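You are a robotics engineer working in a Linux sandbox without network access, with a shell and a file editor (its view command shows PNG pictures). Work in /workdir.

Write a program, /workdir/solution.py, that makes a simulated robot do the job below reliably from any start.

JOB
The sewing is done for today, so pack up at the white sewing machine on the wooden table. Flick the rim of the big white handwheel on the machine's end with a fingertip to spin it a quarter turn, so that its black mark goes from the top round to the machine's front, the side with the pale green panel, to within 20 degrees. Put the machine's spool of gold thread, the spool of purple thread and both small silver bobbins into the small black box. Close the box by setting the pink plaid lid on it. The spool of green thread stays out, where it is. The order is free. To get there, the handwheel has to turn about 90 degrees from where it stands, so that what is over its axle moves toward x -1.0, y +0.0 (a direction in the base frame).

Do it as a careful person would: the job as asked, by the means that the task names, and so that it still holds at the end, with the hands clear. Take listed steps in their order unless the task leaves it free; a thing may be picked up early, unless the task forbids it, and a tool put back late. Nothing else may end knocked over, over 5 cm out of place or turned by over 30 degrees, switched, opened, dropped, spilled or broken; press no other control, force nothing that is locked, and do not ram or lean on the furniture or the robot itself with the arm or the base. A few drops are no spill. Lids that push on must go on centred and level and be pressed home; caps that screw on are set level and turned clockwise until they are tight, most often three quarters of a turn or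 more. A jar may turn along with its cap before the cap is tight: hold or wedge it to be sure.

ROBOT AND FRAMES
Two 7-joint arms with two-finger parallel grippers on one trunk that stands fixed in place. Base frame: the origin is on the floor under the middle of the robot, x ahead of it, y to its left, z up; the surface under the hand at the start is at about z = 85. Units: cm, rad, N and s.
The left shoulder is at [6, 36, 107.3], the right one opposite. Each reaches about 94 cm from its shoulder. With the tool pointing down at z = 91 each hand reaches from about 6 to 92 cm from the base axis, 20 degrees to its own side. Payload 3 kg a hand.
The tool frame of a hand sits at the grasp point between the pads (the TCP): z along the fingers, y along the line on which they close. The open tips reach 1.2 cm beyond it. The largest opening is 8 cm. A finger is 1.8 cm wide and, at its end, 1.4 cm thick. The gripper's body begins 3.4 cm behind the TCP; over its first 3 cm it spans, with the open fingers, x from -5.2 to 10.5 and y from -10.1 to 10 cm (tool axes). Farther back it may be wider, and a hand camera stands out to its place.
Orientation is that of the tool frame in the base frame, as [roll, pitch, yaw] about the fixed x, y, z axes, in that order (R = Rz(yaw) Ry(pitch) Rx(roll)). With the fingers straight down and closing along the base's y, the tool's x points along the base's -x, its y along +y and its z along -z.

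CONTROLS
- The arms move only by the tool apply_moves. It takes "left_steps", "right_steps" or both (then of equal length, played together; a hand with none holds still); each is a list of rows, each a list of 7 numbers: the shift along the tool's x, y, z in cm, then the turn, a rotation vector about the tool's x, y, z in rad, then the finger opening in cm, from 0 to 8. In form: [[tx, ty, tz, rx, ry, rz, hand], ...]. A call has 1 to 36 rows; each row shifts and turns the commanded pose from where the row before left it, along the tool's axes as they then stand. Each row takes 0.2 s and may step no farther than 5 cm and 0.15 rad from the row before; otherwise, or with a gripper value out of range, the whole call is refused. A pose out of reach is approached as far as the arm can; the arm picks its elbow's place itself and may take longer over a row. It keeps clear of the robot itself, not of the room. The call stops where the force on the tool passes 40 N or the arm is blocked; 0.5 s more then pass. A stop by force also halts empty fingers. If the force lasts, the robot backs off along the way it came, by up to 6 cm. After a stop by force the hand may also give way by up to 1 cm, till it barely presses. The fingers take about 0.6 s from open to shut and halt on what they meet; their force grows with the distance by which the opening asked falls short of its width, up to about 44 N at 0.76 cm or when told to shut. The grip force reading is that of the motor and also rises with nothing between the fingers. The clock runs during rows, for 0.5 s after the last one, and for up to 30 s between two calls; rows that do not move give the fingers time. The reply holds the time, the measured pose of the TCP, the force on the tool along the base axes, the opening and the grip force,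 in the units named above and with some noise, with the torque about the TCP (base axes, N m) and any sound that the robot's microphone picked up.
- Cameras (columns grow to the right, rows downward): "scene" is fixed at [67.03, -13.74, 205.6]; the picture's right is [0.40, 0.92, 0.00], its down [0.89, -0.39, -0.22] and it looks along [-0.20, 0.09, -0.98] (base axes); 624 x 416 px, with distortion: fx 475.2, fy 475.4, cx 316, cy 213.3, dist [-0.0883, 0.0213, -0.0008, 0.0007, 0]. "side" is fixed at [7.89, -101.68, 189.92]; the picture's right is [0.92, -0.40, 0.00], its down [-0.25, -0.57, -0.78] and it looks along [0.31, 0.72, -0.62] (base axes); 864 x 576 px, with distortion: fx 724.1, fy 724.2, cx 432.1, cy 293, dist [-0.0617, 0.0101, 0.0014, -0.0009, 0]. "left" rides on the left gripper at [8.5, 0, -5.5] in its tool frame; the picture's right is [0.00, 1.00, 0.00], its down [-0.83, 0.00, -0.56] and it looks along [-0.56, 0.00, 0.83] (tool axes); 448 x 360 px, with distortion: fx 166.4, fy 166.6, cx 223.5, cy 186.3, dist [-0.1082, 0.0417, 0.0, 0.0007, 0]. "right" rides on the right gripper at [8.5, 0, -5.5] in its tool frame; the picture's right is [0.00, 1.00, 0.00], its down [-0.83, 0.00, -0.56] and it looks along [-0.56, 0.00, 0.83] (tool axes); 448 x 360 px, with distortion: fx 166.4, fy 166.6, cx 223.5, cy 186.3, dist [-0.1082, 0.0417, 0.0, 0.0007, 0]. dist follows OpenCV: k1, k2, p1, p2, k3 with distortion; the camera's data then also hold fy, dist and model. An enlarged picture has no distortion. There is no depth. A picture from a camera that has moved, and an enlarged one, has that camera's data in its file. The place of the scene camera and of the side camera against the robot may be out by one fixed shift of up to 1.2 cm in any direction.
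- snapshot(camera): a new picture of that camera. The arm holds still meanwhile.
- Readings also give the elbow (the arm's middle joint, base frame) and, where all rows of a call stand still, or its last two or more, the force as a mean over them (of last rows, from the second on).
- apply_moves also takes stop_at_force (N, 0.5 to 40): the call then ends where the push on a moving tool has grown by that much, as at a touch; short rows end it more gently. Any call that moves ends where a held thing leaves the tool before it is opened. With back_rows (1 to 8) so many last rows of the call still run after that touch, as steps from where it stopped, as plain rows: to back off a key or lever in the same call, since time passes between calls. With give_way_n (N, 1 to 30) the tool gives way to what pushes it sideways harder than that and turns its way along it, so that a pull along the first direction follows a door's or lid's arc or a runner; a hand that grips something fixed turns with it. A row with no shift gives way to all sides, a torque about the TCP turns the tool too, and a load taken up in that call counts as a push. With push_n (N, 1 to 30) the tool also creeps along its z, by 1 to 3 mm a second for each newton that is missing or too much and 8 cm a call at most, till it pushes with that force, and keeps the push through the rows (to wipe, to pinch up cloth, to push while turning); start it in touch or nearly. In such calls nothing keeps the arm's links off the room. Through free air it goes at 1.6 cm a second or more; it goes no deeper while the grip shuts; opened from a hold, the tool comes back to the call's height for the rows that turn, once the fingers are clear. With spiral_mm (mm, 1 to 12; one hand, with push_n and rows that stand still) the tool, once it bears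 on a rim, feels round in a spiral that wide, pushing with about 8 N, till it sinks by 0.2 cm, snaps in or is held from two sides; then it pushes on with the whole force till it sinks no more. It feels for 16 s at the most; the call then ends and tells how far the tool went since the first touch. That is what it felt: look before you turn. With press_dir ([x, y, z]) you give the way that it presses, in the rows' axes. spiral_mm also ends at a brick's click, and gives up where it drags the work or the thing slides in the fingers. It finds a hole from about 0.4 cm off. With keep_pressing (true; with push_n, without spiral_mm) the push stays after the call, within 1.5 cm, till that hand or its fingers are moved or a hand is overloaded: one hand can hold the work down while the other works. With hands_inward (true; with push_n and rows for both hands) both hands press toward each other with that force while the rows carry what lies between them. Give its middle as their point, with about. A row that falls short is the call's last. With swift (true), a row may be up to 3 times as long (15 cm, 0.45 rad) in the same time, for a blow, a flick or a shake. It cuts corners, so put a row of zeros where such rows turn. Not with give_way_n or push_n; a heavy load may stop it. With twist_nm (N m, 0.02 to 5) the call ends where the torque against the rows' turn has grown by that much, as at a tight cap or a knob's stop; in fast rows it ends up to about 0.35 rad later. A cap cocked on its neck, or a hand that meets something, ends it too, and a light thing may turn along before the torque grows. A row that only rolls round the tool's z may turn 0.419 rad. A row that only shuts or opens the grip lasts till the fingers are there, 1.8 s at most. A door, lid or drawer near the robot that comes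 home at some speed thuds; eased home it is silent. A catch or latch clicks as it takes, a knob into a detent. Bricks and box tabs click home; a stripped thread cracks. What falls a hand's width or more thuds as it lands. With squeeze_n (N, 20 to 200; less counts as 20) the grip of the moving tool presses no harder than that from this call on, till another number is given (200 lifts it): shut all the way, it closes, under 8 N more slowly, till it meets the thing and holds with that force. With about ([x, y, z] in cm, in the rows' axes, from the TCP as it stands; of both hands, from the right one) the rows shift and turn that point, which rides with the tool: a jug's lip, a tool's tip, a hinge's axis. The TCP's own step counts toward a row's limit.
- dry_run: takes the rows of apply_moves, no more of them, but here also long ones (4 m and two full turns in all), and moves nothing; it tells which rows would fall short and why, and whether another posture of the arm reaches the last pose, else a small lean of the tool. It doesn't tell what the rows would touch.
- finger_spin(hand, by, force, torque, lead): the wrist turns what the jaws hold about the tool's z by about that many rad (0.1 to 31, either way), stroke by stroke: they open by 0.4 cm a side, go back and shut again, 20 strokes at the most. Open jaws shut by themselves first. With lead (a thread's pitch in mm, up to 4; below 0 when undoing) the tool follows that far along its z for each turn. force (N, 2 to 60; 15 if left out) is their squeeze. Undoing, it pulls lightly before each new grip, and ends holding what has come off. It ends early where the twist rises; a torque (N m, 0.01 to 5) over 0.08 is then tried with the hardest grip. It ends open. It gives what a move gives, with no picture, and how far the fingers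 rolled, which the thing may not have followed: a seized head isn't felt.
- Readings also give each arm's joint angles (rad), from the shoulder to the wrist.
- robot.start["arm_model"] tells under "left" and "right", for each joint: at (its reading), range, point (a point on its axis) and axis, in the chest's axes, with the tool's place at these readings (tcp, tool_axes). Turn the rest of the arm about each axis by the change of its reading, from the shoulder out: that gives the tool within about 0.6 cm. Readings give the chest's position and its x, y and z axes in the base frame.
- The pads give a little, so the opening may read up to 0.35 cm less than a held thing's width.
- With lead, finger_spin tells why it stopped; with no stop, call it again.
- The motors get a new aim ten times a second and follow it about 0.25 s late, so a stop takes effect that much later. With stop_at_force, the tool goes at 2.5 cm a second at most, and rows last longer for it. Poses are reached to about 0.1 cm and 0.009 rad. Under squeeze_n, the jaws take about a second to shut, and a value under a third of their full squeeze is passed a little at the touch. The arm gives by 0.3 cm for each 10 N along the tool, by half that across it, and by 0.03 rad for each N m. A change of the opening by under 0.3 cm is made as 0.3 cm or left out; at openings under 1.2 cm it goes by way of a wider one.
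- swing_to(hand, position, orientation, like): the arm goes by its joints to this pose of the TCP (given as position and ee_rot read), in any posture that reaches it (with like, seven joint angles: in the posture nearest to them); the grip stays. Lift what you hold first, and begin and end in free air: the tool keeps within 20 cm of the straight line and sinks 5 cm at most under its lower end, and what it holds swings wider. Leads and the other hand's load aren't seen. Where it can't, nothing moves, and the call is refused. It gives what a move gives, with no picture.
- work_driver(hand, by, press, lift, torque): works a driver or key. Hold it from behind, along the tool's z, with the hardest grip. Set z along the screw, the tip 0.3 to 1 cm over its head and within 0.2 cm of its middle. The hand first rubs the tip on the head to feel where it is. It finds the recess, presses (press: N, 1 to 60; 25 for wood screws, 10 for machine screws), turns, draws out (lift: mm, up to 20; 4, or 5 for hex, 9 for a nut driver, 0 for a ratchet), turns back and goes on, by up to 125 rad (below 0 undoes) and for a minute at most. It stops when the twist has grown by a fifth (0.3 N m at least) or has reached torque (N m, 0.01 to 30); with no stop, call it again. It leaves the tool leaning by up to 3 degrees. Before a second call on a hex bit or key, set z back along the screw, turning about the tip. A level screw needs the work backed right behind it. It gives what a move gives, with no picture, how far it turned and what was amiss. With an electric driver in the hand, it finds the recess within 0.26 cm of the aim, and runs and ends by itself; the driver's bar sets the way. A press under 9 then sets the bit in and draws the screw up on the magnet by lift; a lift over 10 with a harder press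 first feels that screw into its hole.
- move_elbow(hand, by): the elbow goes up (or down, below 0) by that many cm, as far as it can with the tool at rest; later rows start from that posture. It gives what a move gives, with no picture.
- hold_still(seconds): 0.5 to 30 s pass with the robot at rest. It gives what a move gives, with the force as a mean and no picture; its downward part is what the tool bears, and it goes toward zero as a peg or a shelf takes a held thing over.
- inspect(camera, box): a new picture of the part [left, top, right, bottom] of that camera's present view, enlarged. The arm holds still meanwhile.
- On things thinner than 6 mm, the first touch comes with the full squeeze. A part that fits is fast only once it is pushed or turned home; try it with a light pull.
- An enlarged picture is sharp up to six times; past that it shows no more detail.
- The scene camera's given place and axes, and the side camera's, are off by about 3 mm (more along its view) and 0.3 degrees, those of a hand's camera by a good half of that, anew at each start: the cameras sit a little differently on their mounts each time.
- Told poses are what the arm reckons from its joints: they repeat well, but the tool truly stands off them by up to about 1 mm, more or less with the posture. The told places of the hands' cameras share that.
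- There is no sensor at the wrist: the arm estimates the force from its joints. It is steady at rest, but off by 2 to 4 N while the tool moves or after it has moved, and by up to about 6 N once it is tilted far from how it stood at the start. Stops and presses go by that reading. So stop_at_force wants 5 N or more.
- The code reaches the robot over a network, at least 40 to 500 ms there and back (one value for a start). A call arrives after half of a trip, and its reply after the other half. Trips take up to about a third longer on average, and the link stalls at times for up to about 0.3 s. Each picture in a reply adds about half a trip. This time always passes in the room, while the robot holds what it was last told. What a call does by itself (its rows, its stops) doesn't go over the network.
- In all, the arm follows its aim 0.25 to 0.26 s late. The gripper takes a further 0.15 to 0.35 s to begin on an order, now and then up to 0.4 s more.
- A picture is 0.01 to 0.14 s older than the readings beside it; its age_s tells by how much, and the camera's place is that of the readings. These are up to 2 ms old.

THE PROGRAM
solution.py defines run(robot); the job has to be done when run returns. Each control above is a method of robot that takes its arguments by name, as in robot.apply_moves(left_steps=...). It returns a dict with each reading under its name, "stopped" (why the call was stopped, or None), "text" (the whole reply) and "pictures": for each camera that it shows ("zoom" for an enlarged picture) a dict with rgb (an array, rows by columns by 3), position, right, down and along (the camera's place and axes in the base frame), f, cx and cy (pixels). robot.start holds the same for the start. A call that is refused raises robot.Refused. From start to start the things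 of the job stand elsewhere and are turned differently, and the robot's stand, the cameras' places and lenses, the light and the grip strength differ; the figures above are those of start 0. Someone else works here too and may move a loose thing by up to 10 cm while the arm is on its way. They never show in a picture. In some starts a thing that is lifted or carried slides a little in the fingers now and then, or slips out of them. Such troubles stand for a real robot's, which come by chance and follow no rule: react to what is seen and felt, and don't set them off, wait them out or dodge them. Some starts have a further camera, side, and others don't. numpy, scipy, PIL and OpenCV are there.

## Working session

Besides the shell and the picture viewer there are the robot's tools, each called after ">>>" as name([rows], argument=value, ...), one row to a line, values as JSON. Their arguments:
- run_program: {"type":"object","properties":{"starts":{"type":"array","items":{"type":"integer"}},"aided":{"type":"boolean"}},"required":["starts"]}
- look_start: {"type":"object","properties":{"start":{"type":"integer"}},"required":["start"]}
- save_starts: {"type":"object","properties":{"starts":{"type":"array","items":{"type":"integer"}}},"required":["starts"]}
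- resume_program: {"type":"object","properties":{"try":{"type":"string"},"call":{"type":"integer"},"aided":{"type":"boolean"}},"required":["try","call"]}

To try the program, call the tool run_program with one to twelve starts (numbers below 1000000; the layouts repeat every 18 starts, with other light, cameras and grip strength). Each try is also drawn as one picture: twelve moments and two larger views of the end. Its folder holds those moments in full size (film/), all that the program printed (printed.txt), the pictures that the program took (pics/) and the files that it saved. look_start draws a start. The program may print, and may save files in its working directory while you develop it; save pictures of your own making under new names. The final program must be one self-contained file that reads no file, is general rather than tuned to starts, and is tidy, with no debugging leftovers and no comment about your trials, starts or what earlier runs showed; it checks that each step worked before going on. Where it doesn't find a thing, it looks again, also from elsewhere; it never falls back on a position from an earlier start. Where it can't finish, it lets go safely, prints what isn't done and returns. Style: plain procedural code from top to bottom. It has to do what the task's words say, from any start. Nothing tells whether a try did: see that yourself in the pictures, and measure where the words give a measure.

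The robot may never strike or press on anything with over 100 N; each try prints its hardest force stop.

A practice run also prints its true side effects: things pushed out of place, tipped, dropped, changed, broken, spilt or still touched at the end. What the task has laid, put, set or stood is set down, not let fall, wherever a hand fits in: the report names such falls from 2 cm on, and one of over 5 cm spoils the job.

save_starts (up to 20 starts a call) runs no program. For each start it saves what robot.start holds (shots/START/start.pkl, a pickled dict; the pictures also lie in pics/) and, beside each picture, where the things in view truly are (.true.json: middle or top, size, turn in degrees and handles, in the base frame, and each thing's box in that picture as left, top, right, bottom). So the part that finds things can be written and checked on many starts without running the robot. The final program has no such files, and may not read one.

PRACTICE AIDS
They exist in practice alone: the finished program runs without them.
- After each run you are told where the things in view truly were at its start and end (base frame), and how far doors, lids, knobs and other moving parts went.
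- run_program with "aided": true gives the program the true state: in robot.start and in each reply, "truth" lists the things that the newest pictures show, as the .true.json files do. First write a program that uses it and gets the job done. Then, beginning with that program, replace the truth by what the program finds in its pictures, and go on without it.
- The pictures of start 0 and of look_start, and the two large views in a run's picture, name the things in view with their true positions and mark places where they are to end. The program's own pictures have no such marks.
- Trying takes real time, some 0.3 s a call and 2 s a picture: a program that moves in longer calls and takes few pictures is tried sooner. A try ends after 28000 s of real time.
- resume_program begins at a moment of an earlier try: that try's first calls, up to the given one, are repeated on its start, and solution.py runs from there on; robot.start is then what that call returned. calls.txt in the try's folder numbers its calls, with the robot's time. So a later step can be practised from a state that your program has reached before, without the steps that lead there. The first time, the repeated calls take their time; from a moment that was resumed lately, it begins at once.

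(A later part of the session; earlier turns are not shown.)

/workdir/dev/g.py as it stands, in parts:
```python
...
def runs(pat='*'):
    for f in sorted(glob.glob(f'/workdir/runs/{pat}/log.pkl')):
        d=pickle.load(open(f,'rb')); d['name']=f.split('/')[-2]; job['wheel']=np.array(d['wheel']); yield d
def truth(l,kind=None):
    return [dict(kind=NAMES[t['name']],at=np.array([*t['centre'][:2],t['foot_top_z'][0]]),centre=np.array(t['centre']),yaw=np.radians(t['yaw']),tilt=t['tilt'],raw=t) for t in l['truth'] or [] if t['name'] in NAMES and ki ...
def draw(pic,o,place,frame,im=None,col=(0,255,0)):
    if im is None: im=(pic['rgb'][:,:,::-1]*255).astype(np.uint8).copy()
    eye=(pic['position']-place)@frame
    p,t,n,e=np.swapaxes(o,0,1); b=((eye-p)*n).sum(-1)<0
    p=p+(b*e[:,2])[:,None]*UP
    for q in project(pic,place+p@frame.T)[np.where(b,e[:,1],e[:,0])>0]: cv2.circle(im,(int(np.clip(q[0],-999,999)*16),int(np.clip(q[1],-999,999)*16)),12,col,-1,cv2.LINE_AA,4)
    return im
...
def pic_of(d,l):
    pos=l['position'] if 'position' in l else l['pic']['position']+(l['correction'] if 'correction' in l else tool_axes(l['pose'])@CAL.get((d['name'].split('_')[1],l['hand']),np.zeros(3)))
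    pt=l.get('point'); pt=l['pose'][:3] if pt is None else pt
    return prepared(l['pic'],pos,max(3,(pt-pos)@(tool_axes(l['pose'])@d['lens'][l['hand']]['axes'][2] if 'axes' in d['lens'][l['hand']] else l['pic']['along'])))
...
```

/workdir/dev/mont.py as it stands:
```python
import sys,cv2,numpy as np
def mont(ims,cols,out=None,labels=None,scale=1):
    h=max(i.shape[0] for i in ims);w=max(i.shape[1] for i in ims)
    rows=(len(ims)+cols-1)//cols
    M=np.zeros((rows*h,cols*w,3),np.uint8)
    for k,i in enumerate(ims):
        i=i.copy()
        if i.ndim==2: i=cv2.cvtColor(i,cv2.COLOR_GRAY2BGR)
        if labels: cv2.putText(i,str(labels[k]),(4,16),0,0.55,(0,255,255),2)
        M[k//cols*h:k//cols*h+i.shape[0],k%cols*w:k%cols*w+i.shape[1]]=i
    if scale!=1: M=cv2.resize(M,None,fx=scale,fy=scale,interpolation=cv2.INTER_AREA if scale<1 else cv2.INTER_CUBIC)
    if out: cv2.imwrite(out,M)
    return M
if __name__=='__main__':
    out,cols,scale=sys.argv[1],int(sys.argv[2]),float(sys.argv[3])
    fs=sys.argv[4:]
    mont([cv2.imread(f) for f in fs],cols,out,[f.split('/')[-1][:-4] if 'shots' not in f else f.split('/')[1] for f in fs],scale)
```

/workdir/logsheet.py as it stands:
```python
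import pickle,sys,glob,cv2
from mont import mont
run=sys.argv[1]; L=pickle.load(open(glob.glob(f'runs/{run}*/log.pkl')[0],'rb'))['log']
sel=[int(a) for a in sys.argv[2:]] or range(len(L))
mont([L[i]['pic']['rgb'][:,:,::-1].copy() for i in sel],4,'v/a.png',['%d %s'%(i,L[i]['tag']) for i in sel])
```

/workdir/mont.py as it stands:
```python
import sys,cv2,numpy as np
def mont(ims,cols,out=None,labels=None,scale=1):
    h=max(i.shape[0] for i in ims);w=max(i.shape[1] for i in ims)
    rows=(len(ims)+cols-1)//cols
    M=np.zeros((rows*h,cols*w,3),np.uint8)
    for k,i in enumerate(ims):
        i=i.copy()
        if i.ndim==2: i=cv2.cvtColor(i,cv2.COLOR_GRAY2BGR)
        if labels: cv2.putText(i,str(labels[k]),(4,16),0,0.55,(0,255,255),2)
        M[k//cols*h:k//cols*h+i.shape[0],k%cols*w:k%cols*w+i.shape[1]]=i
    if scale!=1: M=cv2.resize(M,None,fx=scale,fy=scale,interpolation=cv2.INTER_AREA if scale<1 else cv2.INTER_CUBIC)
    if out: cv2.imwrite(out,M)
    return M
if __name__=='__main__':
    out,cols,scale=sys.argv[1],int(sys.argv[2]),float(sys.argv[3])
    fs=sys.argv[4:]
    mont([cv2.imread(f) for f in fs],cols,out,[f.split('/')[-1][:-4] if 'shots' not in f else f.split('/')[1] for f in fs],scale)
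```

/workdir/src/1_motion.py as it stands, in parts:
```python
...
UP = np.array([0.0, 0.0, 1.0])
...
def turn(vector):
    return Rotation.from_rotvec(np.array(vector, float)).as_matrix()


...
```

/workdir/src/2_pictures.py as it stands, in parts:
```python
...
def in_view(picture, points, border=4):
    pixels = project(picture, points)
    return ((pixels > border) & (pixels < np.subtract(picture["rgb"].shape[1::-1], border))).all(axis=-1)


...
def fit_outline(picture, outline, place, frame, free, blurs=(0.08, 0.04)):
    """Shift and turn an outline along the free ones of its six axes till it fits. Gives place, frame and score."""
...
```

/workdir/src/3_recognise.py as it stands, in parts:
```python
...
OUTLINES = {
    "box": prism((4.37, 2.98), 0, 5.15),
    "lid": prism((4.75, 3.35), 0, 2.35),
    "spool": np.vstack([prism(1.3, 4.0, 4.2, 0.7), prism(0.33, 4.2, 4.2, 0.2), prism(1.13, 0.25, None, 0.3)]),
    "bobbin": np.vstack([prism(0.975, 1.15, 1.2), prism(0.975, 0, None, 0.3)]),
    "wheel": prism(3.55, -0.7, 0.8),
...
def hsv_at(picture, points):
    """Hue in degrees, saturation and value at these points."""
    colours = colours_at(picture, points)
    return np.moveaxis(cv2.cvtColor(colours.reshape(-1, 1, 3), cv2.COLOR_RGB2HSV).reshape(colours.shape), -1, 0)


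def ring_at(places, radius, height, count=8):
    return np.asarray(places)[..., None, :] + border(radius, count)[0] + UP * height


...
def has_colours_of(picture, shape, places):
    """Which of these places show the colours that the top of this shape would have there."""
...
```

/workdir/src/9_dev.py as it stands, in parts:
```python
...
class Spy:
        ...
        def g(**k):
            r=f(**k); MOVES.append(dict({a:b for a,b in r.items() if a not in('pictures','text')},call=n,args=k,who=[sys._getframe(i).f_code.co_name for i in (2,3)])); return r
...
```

```bash
cd /workdir && head -14 runs/023_start1/printed.txt; python - <<'E'
exec(open('/workdir/dev/g.py').read())
d=next(runs('023_start1'))
prev=None
for m in d['moves']:
    if 50<m['time']<135:
        b=[(np.array(t['centre']).round(1).tolist(),t['tilt']) for t in m.get('truth') or [] if t['name']=='bobbin']
        h='left' if 'left_steps' in m['args'] else 'right'
        print(m['time'],m['who'],h,m[h+'_position'],m[h+'_grip_width'],b,(m['stopped'] or '')[:70])
d=next(runs('023_start5'))
for m in d['moves']:
    if m['stopped'] and 'limit' in m['stopped']: print(m['stopped'],m['right_ft_force'])
E
python logsheet.py 023_start1 118 119 63 43
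```

```text
   calib left [ 8.64  0.01 -5.6 ] 0.57
   calib right [ 8.5   0.04 -5.47] 0.62
   SEARCH t 15.2 #12 gold(77,10|0.31) box(41,-4|0.53) lid(50,21|0.44) purple(52,-37|0.89) green(40,-30|0.84) bobbin(48,11|0.53) bobbin(59,24|0.45)
   wheel -3 (7) score 0.38 moved [-0.1  0.1  0. ] err [ 0.05 -0.01  0.05] -0.0
   wheel 87 (7) score 0.38 moved [-0.  0. -0.] err [0.01 0.01 0.02] 86.0
   MOVE FAILED left 65.6 [ 0. -0. -0.] [ 48.4  -2.7 103.    0.2   0.    0. ] elbow [15.88, 29.2, 137.71] : the held thing left the tool; the commanded pose i
   TRAVEL FAILED left [ 48.4  -2.7 103.    0.2   0.    0. ] False
   PUT DOWN left bobbin 77.7
   gripped yaw 0.0 lean 0.20 l bobbin rel [-0.   0.   0.9] tilt 0 w 1.92 at [58.9 23.9 86.5] t 98.0 
   set aside l bobbin rel [-0.  -0.   0.9] tilt 0 w 1.92 at [42.8 15.  86.6] t 104.8 
   SEARCH t 147.3 #35 gold(77,10|0.31) box(42,-4|0.55) lid(50,21|0.45) purple(52,-37|0.88) spool(40,-30|0.66 ERR 13.7)
   SEARCH t 170.7 #43 gold(77,10|0.31) box(41,-4|0.60) lid(50,21|0.45) purple(51,-37|0.91) green(40,-30|0.84) bobbin(52,-2|0.50)
   GONE bobbin [51.7 -1.8 85. ] 203.0
   SEARCH t 216.9 #53 gold(77,10|0.31) box(41,-4|0.54) lid(50,21|0.43) purple(52,-37|0.87) green(40,-30|0.85)
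51.2 ['follow', 'travel'] left [48.0, 11.06, 107.99] 3.5 [([47.9, 10.9, 85.6], 0), ([59.1, 23.9, 85.6], 0)] 
52.3 ['follow', 'travel'] left [47.98, 11.03, 98.93] 3.5 [([47.9, 10.9, 85.6], 0), ([59.1, 23.9, 85.6], 0)] 
54.7 ['approach', 'take'] left [47.94, 10.94, 90.42] 3.5 [([47.9, 10.9, 85.6], 0), ([59.1, 23.9, 85.6], 0)] 
56.8 ['take', 'fetch'] left [47.95, 10.95, 90.38] 3.5 [([47.9, 10.9, 85.6], 0), ([59.1, 23.9, 85.6], 0)] 
58.9 ['feel_toward', 'take'] left [47.99, 10.97, 86.38] 3.5 [([47.9, 10.9, 85.6], 0), ([59.1, 23.9, 85.6], 0)] 
60.5 ['close_fingers', 'take'] left [47.99, 10.96, 86.38] 1.92 [([47.9, 10.9, 85.6], 0), ([59.1, 23.9, 85.6], 0)] 
61.6 ['take', 'fetch'] left [47.93, 10.86, 90.43] 1.92 [([47.8, 10.9, 89.6], 1), ([59.1, 23.9, 85.6], 0)] 
62.8 ['take', 'fetch'] left [47.99, 10.92, 98.99] 1.92 [([47.9, 10.9, 98.2], 0), ([59.1, 23.9, 85.6], 0)] 
63.5 ['rise', '<genexpr>'] left [47.99, 10.93, 98.99] 1.92 [([47.9, 10.9, 98.2], 0), ([59.1, 23.9, 85.6], 0)] 
65.6 ['follow', 'travel'] left [48.4, -2.68, 102.99] 1.05 [([51.9, -2.1, 86.2], 54), ([59.1, 23.9, 85.6], 0)] stopped in row 6 (left hand): the held thing left the tool; the comman
69.5 ['follow', 'park'] left [37.92, 35.98, 142.0] 0.0 [([51.9, -2.1, 86.2], 54), ([59.1, 23.9, 85.6], 0)] 
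73.3 ['follow', 'travel'] left [46.91, 2.86, 112.89] 0.0 [([51.9, -2.1, 86.2], 54), ([59.1, 23.9, 85.6], 0)] 
74.7 ['follow', 'travel'] left [48.39, -2.62, 103.0] 0.0 [([51.9, -2.1, 86.2], 54), ([59.1, 23.9, 85.6], 0)] 
77.7 ['rise', '<genexpr>'] left [48.41, -2.73, 103.05] 0.0 [([51.9, -2.1, 86.2], 54), ([59.1, 23.9, 85.6], 0)] 
78.4 ['rise', 'put_down'] left [48.39, -2.73, 103.03] 0.0 [([51.9, -2.1, 86.2], 54), ([59.1, 23.9, 85.6], 0)] 
79.6 ['let_go', 'put_down'] left [48.39, -2.73, 103.03] 3.41 [([51.9, -2.1, 86.2], 54), ([59.1, 23.9, 85.6], 0)] 
80.3 ['rise', 'put_down'] left [48.39, -2.73, 103.03] 3.41 [([51.9, -2.1, 86.2], 54), ([59.1, 23.9, 85.6], 0)] 
81.3 ['follow', 'travel'] left [48.4, -2.73, 102.96] 3.41 [([51.9, -2.1, 86.2], 54), ([59.1, 23.9, 85.6], 0)] 
87.5 ['follow', 'travel'] left [56.43, 23.84, 98.94] 3.41 [([51.9, -2.1, 86.2], 54), ([59.1, 23.9, 85.6], 0)] 
91.1 ['approach', 'take'] left [58.18, 23.84, 90.52] 3.41 [([51.9, -2.1, 86.2], 54), ([59.1, 23.9, 85.6], 0)] 
93.9 ['take', 'fetch'] left [58.11, 23.86, 90.42] 3.41 [([51.9, -2.1, 86.2], 54), ([59.1, 23.9, 85.6], 0)] 
96.0 ['feel_toward', 'take'] left [58.92, 23.87, 86.47] 3.41 [([51.9, -2.1, 86.2], 54), ([59.1, 23.9, 85.6], 0)] 
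98.0 ['close_fingers', 'take'] left [58.91, 23.87, 86.46] 1.92 [([51.9, -2.1, 86.2], 54), ([59.1, 23.9, 85.6], 0)] 
99.2 ['take', 'fetch'] left [58.09, 23.86, 90.4] 1.92 [([51.9, -2.1, 86.2], 54), ([58.2, 23.9, 89.5], 0)] 
100.3 ['take', 'fetch'] left [56.39, 23.94, 99.01] 1.92 [([51.9, -2.1, 86.2], 54), ([56.6, 24.0, 98.1], 0)] 
102.1 ['follow', 'travel'] left [42.8, 15.03, 95.61] 1.92 [([51.9, -2.1, 86.2], 54), ([43.0, 15.0, 94.7], 0)] 
103.1 ['set_aside', 'fetch'] left [42.77, 14.97, 89.06] 1.92 [([51.9, -2.1, 86.2], 54), ([43.0, 15.0, 88.2], 0)] 
104.8 ['feel_toward', 'set_aside'] left [42.8, 15.01, 86.6] 1.92 [([51.9, -2.1, 86.2], 54), ([43.0, 15.0, 85.7], 0)] 
106.0 ['let_go', 'set_aside'] left [42.8, 15.02, 86.59] 3.44 [([51.9, -2.1, 86.2], 54), ([42.9, 15.1, 85.6], 0)] 
107.1 ['set_aside', 'fetch'] left [42.82, 15.05, 95.53] 3.44 [([51.9, -2.1, 86.2], 54), ([42.9, 15.1, 85.6], 0)] 
108.4 ['follow', 'travel'] left [43.04, 14.99, 99.02] 3.44 [([51.9, -2.1, 86.2], 54), ([42.9, 15.1, 85.6], 0)] 
110.9 ['approach', 'take'] left [42.89, 15.15, 90.37] 3.44 [([51.9, -2.1, 86.2], 54), ([42.9, 15.1, 85.6], 0)] 
113.0 ['take', 'fetch'] left [42.89, 15.15, 90.4] 3.44 [([51.9, -2.1, 86.2], 54), ([42.9, 15.1, 85.6], 0)] 
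115.4 ['feel_toward', 'take'] left [42.96, 15.14, 86.39] 3.44 [([51.9, -2.1, 86.2], 54), ([42.9, 15.1, 85.6], 0)] 
117.1 ['close_fingers', 'take'] left [42.97, 15.14, 86.42] 1.92 [([51.9, -2.1, 86.2], 54), ([42.9, 15.2, 85.6], 1)] 
118.3 ['take', 'fetch'] left [42.89, 15.09, 90.43] 1.92 [([51.9, -2.1, 86.2], 54), ([42.8, 15.1, 89.6], 1)] 
119.4 ['take', 'fetch'] left [42.89, 15.16, 98.97] 1.92 [([51.9, -2.1, 86.2], 54), ([42.9, 15.2, 98.1], 1)] 
120.2 ['rise', '<genexpr>'] left [42.86, 15.13, 98.97] 1.92 [([51.9, -2.1, 86.2], 54), ([42.8, 15.1, 98.1], 1)] 
122.2 ['follow', 'travel'] left [48.26, -2.81, 102.97] 1.92 [([51.9, -2.1, 86.2], 54), ([48.2, -2.8, 102.1], 1)] 
126.0 ['stow', '<genexpr>'] left [42.49, -3.7, 93.36] 1.92 [([51.9, -2.1, 86.2], 54), ([42.4, -3.7, 92.3], 0)] 
130.3 ['feel_toward', 'stow'] left [42.44, -3.68, 87.06] 1.92 [([51.9, -2.1, 86.2], 54), ([42.4, -3.7, 86.0], 0)] 
132.3 ['stow', '<genexpr>'] left [42.44, -3.68, 87.07] 1.92 [([51.9, -2.1, 86.2], 54), ([42.4, -3.7, 86.0], 0)] 
133.6 ['stow', '<genexpr>'] left [42.44, -3.68, 87.07] 2.33 [([51.9, -2.1, 86.2], 54), ([42.4, -3.7, 86.0], 0)] 
134.7 ['rise', 'stow'] left [42.5, -3.68, 96.05] 2.33 [([51.9, -2.1, 86.2], 54), ([42.4, -3.7, 86.0], 0)] 
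stopped in row 4 (right hand): the force on the tool passed its limit at 40 N (the readings are from after the stop); the commanded pose is now the measured one [-5.1, -7.1, -0.6]
```

View /workdir/v/a.png

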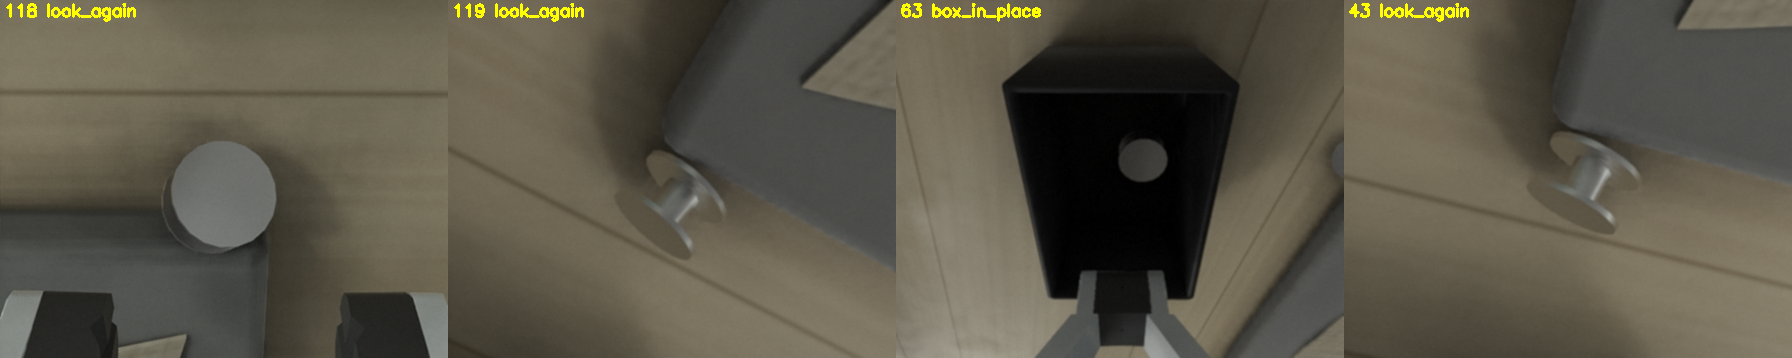

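```bash
cd /workdir && cat > dev/t1.py <<'E'
exec(open('/workdir/dev/g.py').read())
ims=[];lab=[]
d=next(runs('023_start11'))
for i in (23,33,34,44):
    l=d['log'][i]; pic=pic_of(d,l); T=truth(l,'bobbin'); t=min(T,key=lambda t:np.linalg.norm(t['centre']-l['point'])) if T else None
    if t:
        p,F,s=fit_outline(pic,OUTLINES['bobbin'],t['at'],np.eye(3),(0,1),[0.04]); print(i,l['tag'],s,p-t['at'],has_colours_of(pic,'bobbin',p),[v.round(2) for v in hsv_at(pic,ring_at(p,0.65,1.2))[1:]],[v.round(2) for v in hsv_at(pic,ring_at(p,1.5,1.2))[1:]])
    ims.append(l['pic']['rgb'][:,:,::-1].copy()); lab.append('11 %d'%i)
for r,rng in (('023_start22',range(58,66)),('023_start12',range(42,50)),('023_start16',range(36,44))):
    d=next(runs(r))
    for i in rng:
        l=d['log'][i]; pic=pic_of(d,l); T=truth(l,'box')
        if T and in_view(pic,T[0]['centre'],40):
            t=T[0]; p,F,s=fit_outline(pic,OUTLINES['box'],t['at'],turn(UP*t['yaw']),(0,1,5),[0.1,0.04]); print(r,i,s,p-t['at'],has_colours_of(pic,'box',p)); ims.append(draw(pic,OUTLINES['box'],p,F)); lab.append(r+' %d'%i)
d=next(runs('023_start12')); ims.append(d['log'][17]['pic']['rgb'][:,:,::-1].copy()); lab.append('12 17')
mont(ims[:12],4,'v/a.png',lab)
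E
python dev/t1.py
```

```text
23 look_again 0.4881421906285742 [0.08 0.01 0.  ] False [array([0.13, 0.13, 0.11, 0.13, 0.14, 0.13, 0.15, 0.14], dtype=float32), array([0.38, 0.38, 0.36, 0.37, 0.37, 0.37, 0.38, 0.37], dtype=float32)] [array([0.13, 0.1 , 0.1 , 0.1 , 0.15, 0.13, 0.14, 0.1 ], dtype=float32), array([0.46, 0.35, 0.34, 0.41, 0.38, 0.44, 0.42, 0.44], dtype=float32)]
33 look_again 0.4970121677719447 [ 0.07 -0.    0.  ] False [array([0.16, 0.12, 0.13, 0.14, 0.14, 0.12, 0.14, 0.15], dtype=float32), array([0.41, 0.39, 0.39, 0.36, 0.39, 0.39, 0.39, 0.4 ], dtype=float32)] [array([0.12, 0.11, 0.1 , 0.1 , 0.13, 0.11, 0.11, 0.12], dtype=float32), array([0.47, 0.37, 0.35, 0.45, 0.41, 0.44, 0.43, 0.47], dtype=float32)]
34 look_again 0.5521928483890407 [-0.01 -0.03  0.  ] False [array([0.12, 0.14, 0.11, 0.15, 0.12, 0.14, 0.13, 0.13], dtype=float32), array([0.41, 0.41, 0.4 , 0.41, 0.4 , 0.41, 0.4 , 0.41], dtype=float32)] [array([0.1 , 0.09, 0.09, 0.13, 0.09, 0.09, 0.14, 0.1 ], dtype=float32), array([0.45, 0.35, 0.38, 0.43, 0.47, 0.42, 0.47, 0.46], dtype=float32)]
44 look_again 0.5295377666649641 [0.06 0.02 0.  ] True [array([0.06, 0.05, 0.03, 0.05, 0.05, 0.06, 0.04, 0.05], dtype=float32), array([0.49, 0.46, 0.45, 0.43, 0.42, 0.44, 0.47, 0.47], dtype=float32)] [array([0.19, 0.21, 0.21, 0.2 , 0.09, 0.2 , 0.21, 0.21], dtype=float32), array([0.52, 0.46, 0.37, 0.39, 0.25, 0.41, 0.46, 0.5 ], dtype=float32)]
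023_start12 47 0.32869649603762074 [-0.19  0.08  0.  ] True
```

View /workdir/v/a.png

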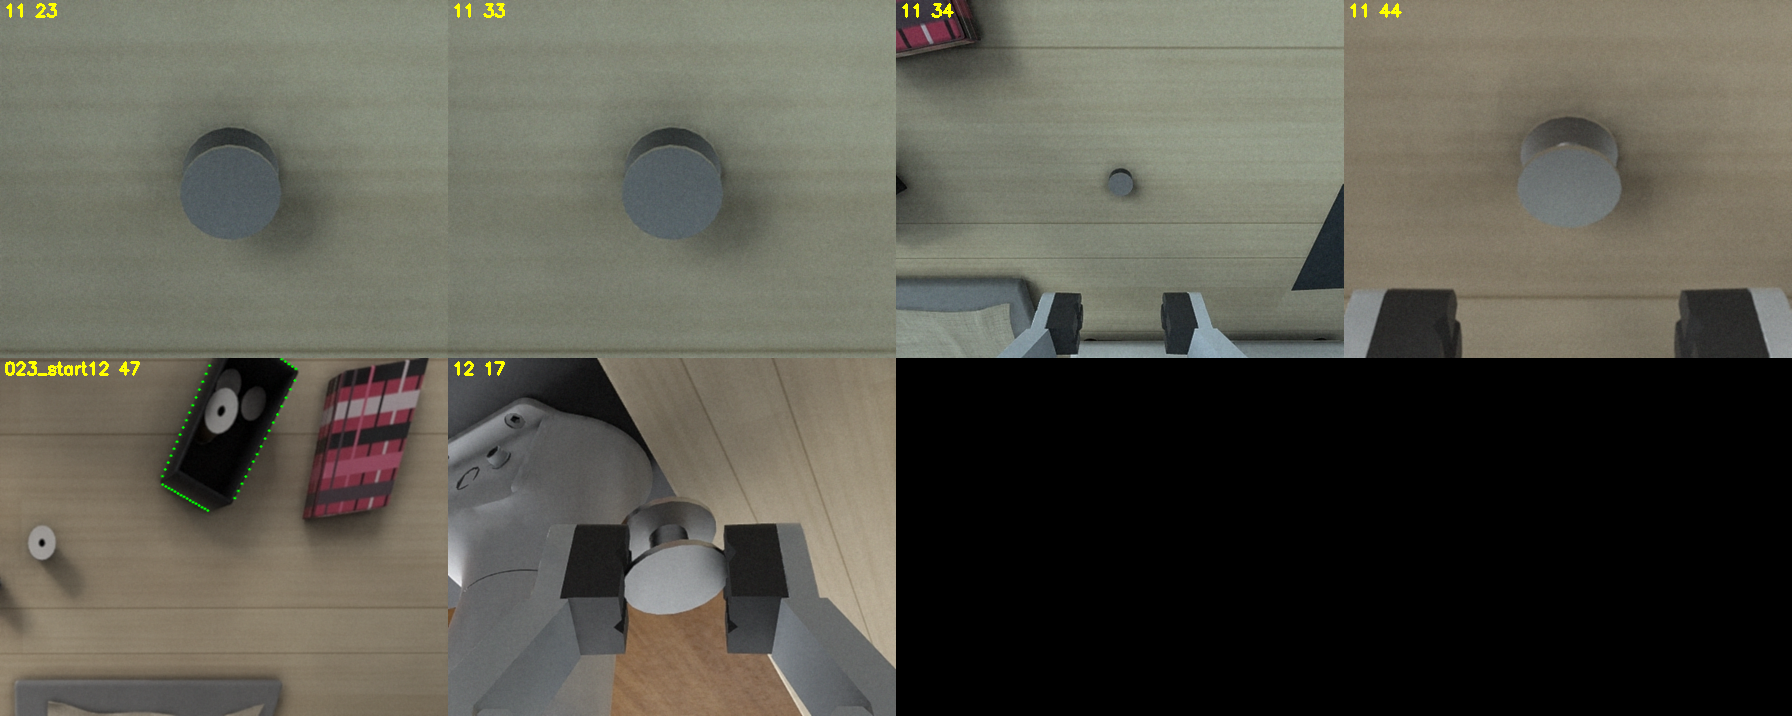

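```bash
cd /workdir && cat > dev/t1.py <<'E'
exec(open('/workdir/dev/g.py').read())
seen=set(); ims=[]
for d in runs('02[23]*'):
    n=d['name'].split('_')[1]
    if n in seen: continue
    seen.add(n)
    for l in d['log'][:2]:
        rgb=l['pic']['rgb']/255.; body=np.median(rgb[-25:-3,100:-100].reshape(-1,3),0)
        S=[x for x in d['log'] if x['tag']=='search' and x['hand']==l['hand']][0]; wood=np.median(S['pic']['rgb'][150:330,60:400].reshape(-1,3),0)/255
        print(n,l['hand'][0],'body',body,'ratio',body/body[1],'wood',wood/wood[1],'balanced',wood/body/(wood/body)[1])
        ims.append(l['pic']['rgb'][:,:,::-1].copy())
mont(ims[:24],8,'v/a.png',None,0.45)
E
python dev/t1.py
```

```text
start0 l body [0.8  0.8  0.79] ratio [1.   1.   0.99] wood [1.09 1.   0.83] balanced [1.09 1.   0.84]
start0 r body [0.77 0.75 0.74] ratio [1.03 1.   0.98] wood [1.09 1.   0.84] balanced [1.07 1.   0.86]
start14 l body [0.72 0.78 0.81] ratio [0.92 1.   1.04] wood [1.01 1.   0.87] balanced [1.1  1.   0.84]
start14 r body [0.87 0.81 0.76] ratio [1.08 1.   0.95] wood [1.15 1.   0.81] balanced [1.07 1.   0.85]
start22 l body [0.77 0.78 0.79] ratio [0.98 1.   1.02] wood [1.06 1.   0.86] balanced [1.08 1.   0.84]
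start22 r body [0.73 0.71 0.7 ] ratio [1.02 1.   0.99] wood [1.1  1.   0.85] balanced [1.08 1.   0.85]
start3 l body [0.74 0.73 0.74] ratio [1.01 1.   1.01] wood [1.09 1.   0.85] balanced [1.09 1.   0.84]
start3 r body [0.91 0.89 0.91] ratio [1.02 1.   1.01] wood [1.09 1.   0.87] balanced [1.08 1.   0.86]
start1 l body [0.56 0.56 0.55] ratio [1.   1.   0.98] wood [1.09 1.   0.81] balanced [1.09 1.   0.83]
start1 r body [0.64 0.64 0.62] ratio [0.99 1.   0.96] wood [1.06 1.   0.81] balanced [1.07 1.   0.84]
start11 l body [0.7  0.71 0.71] ratio [0.99 1.   1.01] wood [1.07 1.   0.85] balanced [1.08 1.   0.84]
start11 r body [0.62 0.68 0.71] ratio [0.91 1.   1.05] wood [0.98 1.   0.88] balanced [1.08 1.   0.84]
start12 l body [0.67 0.68 0.69] ratio [0.99 1.   1.02] wood [1.08 1.   0.85] balanced [1.09 1.   0.83]
start12 r body [0.69 0.69 0.69] ratio [1.01 1.   1.01] wood [1.09 1.   0.83] balanced [1.08 1.   0.83]
start13 l body [0.69 0.69 0.71] ratio [1.01 1.   1.03] wood [1.1  1.   0.86] balanced [1.08 1.   0.83]
start13 r body [0.55 0.55 0.56] ratio [1.   1.   1.02] wood [1.07 1.   0.87] balanced [1.07 1.   0.85]
start15 l body [0.68 0.66 0.65] ratio [1.03 1.   0.99] wood [1.1  1.   0.83] balanced [1.07 1.   0.84]
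start15 r body [0.68 0.67 0.68] ratio [1.01 1.   1.01] wood [1.1  1.   0.86] balanced [1.09 1.   0.85]
start16 l body [0.72 0.69 0.69] ratio [1.05 1.   0.99] wood [1.13 1.   0.83] balanced [1.08 1.   0.84]
start16 r body [0.66 0.65 0.65] ratio [1.01 1.   0.99] wood [1.08 1.   0.85] balanced [1.07 1.   0.86]
start5 l body [0.81 0.81 0.82] ratio [1.   1.   1.01] wood [1.1  1.   0.85] balanced [1.09 1.   0.84]
start5 r body [0.85 0.83 0.83] ratio [1.03 1.   1.  ] wood [1.11 1.   0.85] balanced [1.07 1.   0.85]
start8 l body [0.68 0.66 0.64] ratio [1.03 1.   0.96] wood [1.13 1.   0.81] balanced [1.1  1.   0.84]
start8 r body [0.62 0.6  0.59] ratio [1.03 1.   0.98] wood [1.11 1.   0.83] balanced [1.08 1.   0.85]
```

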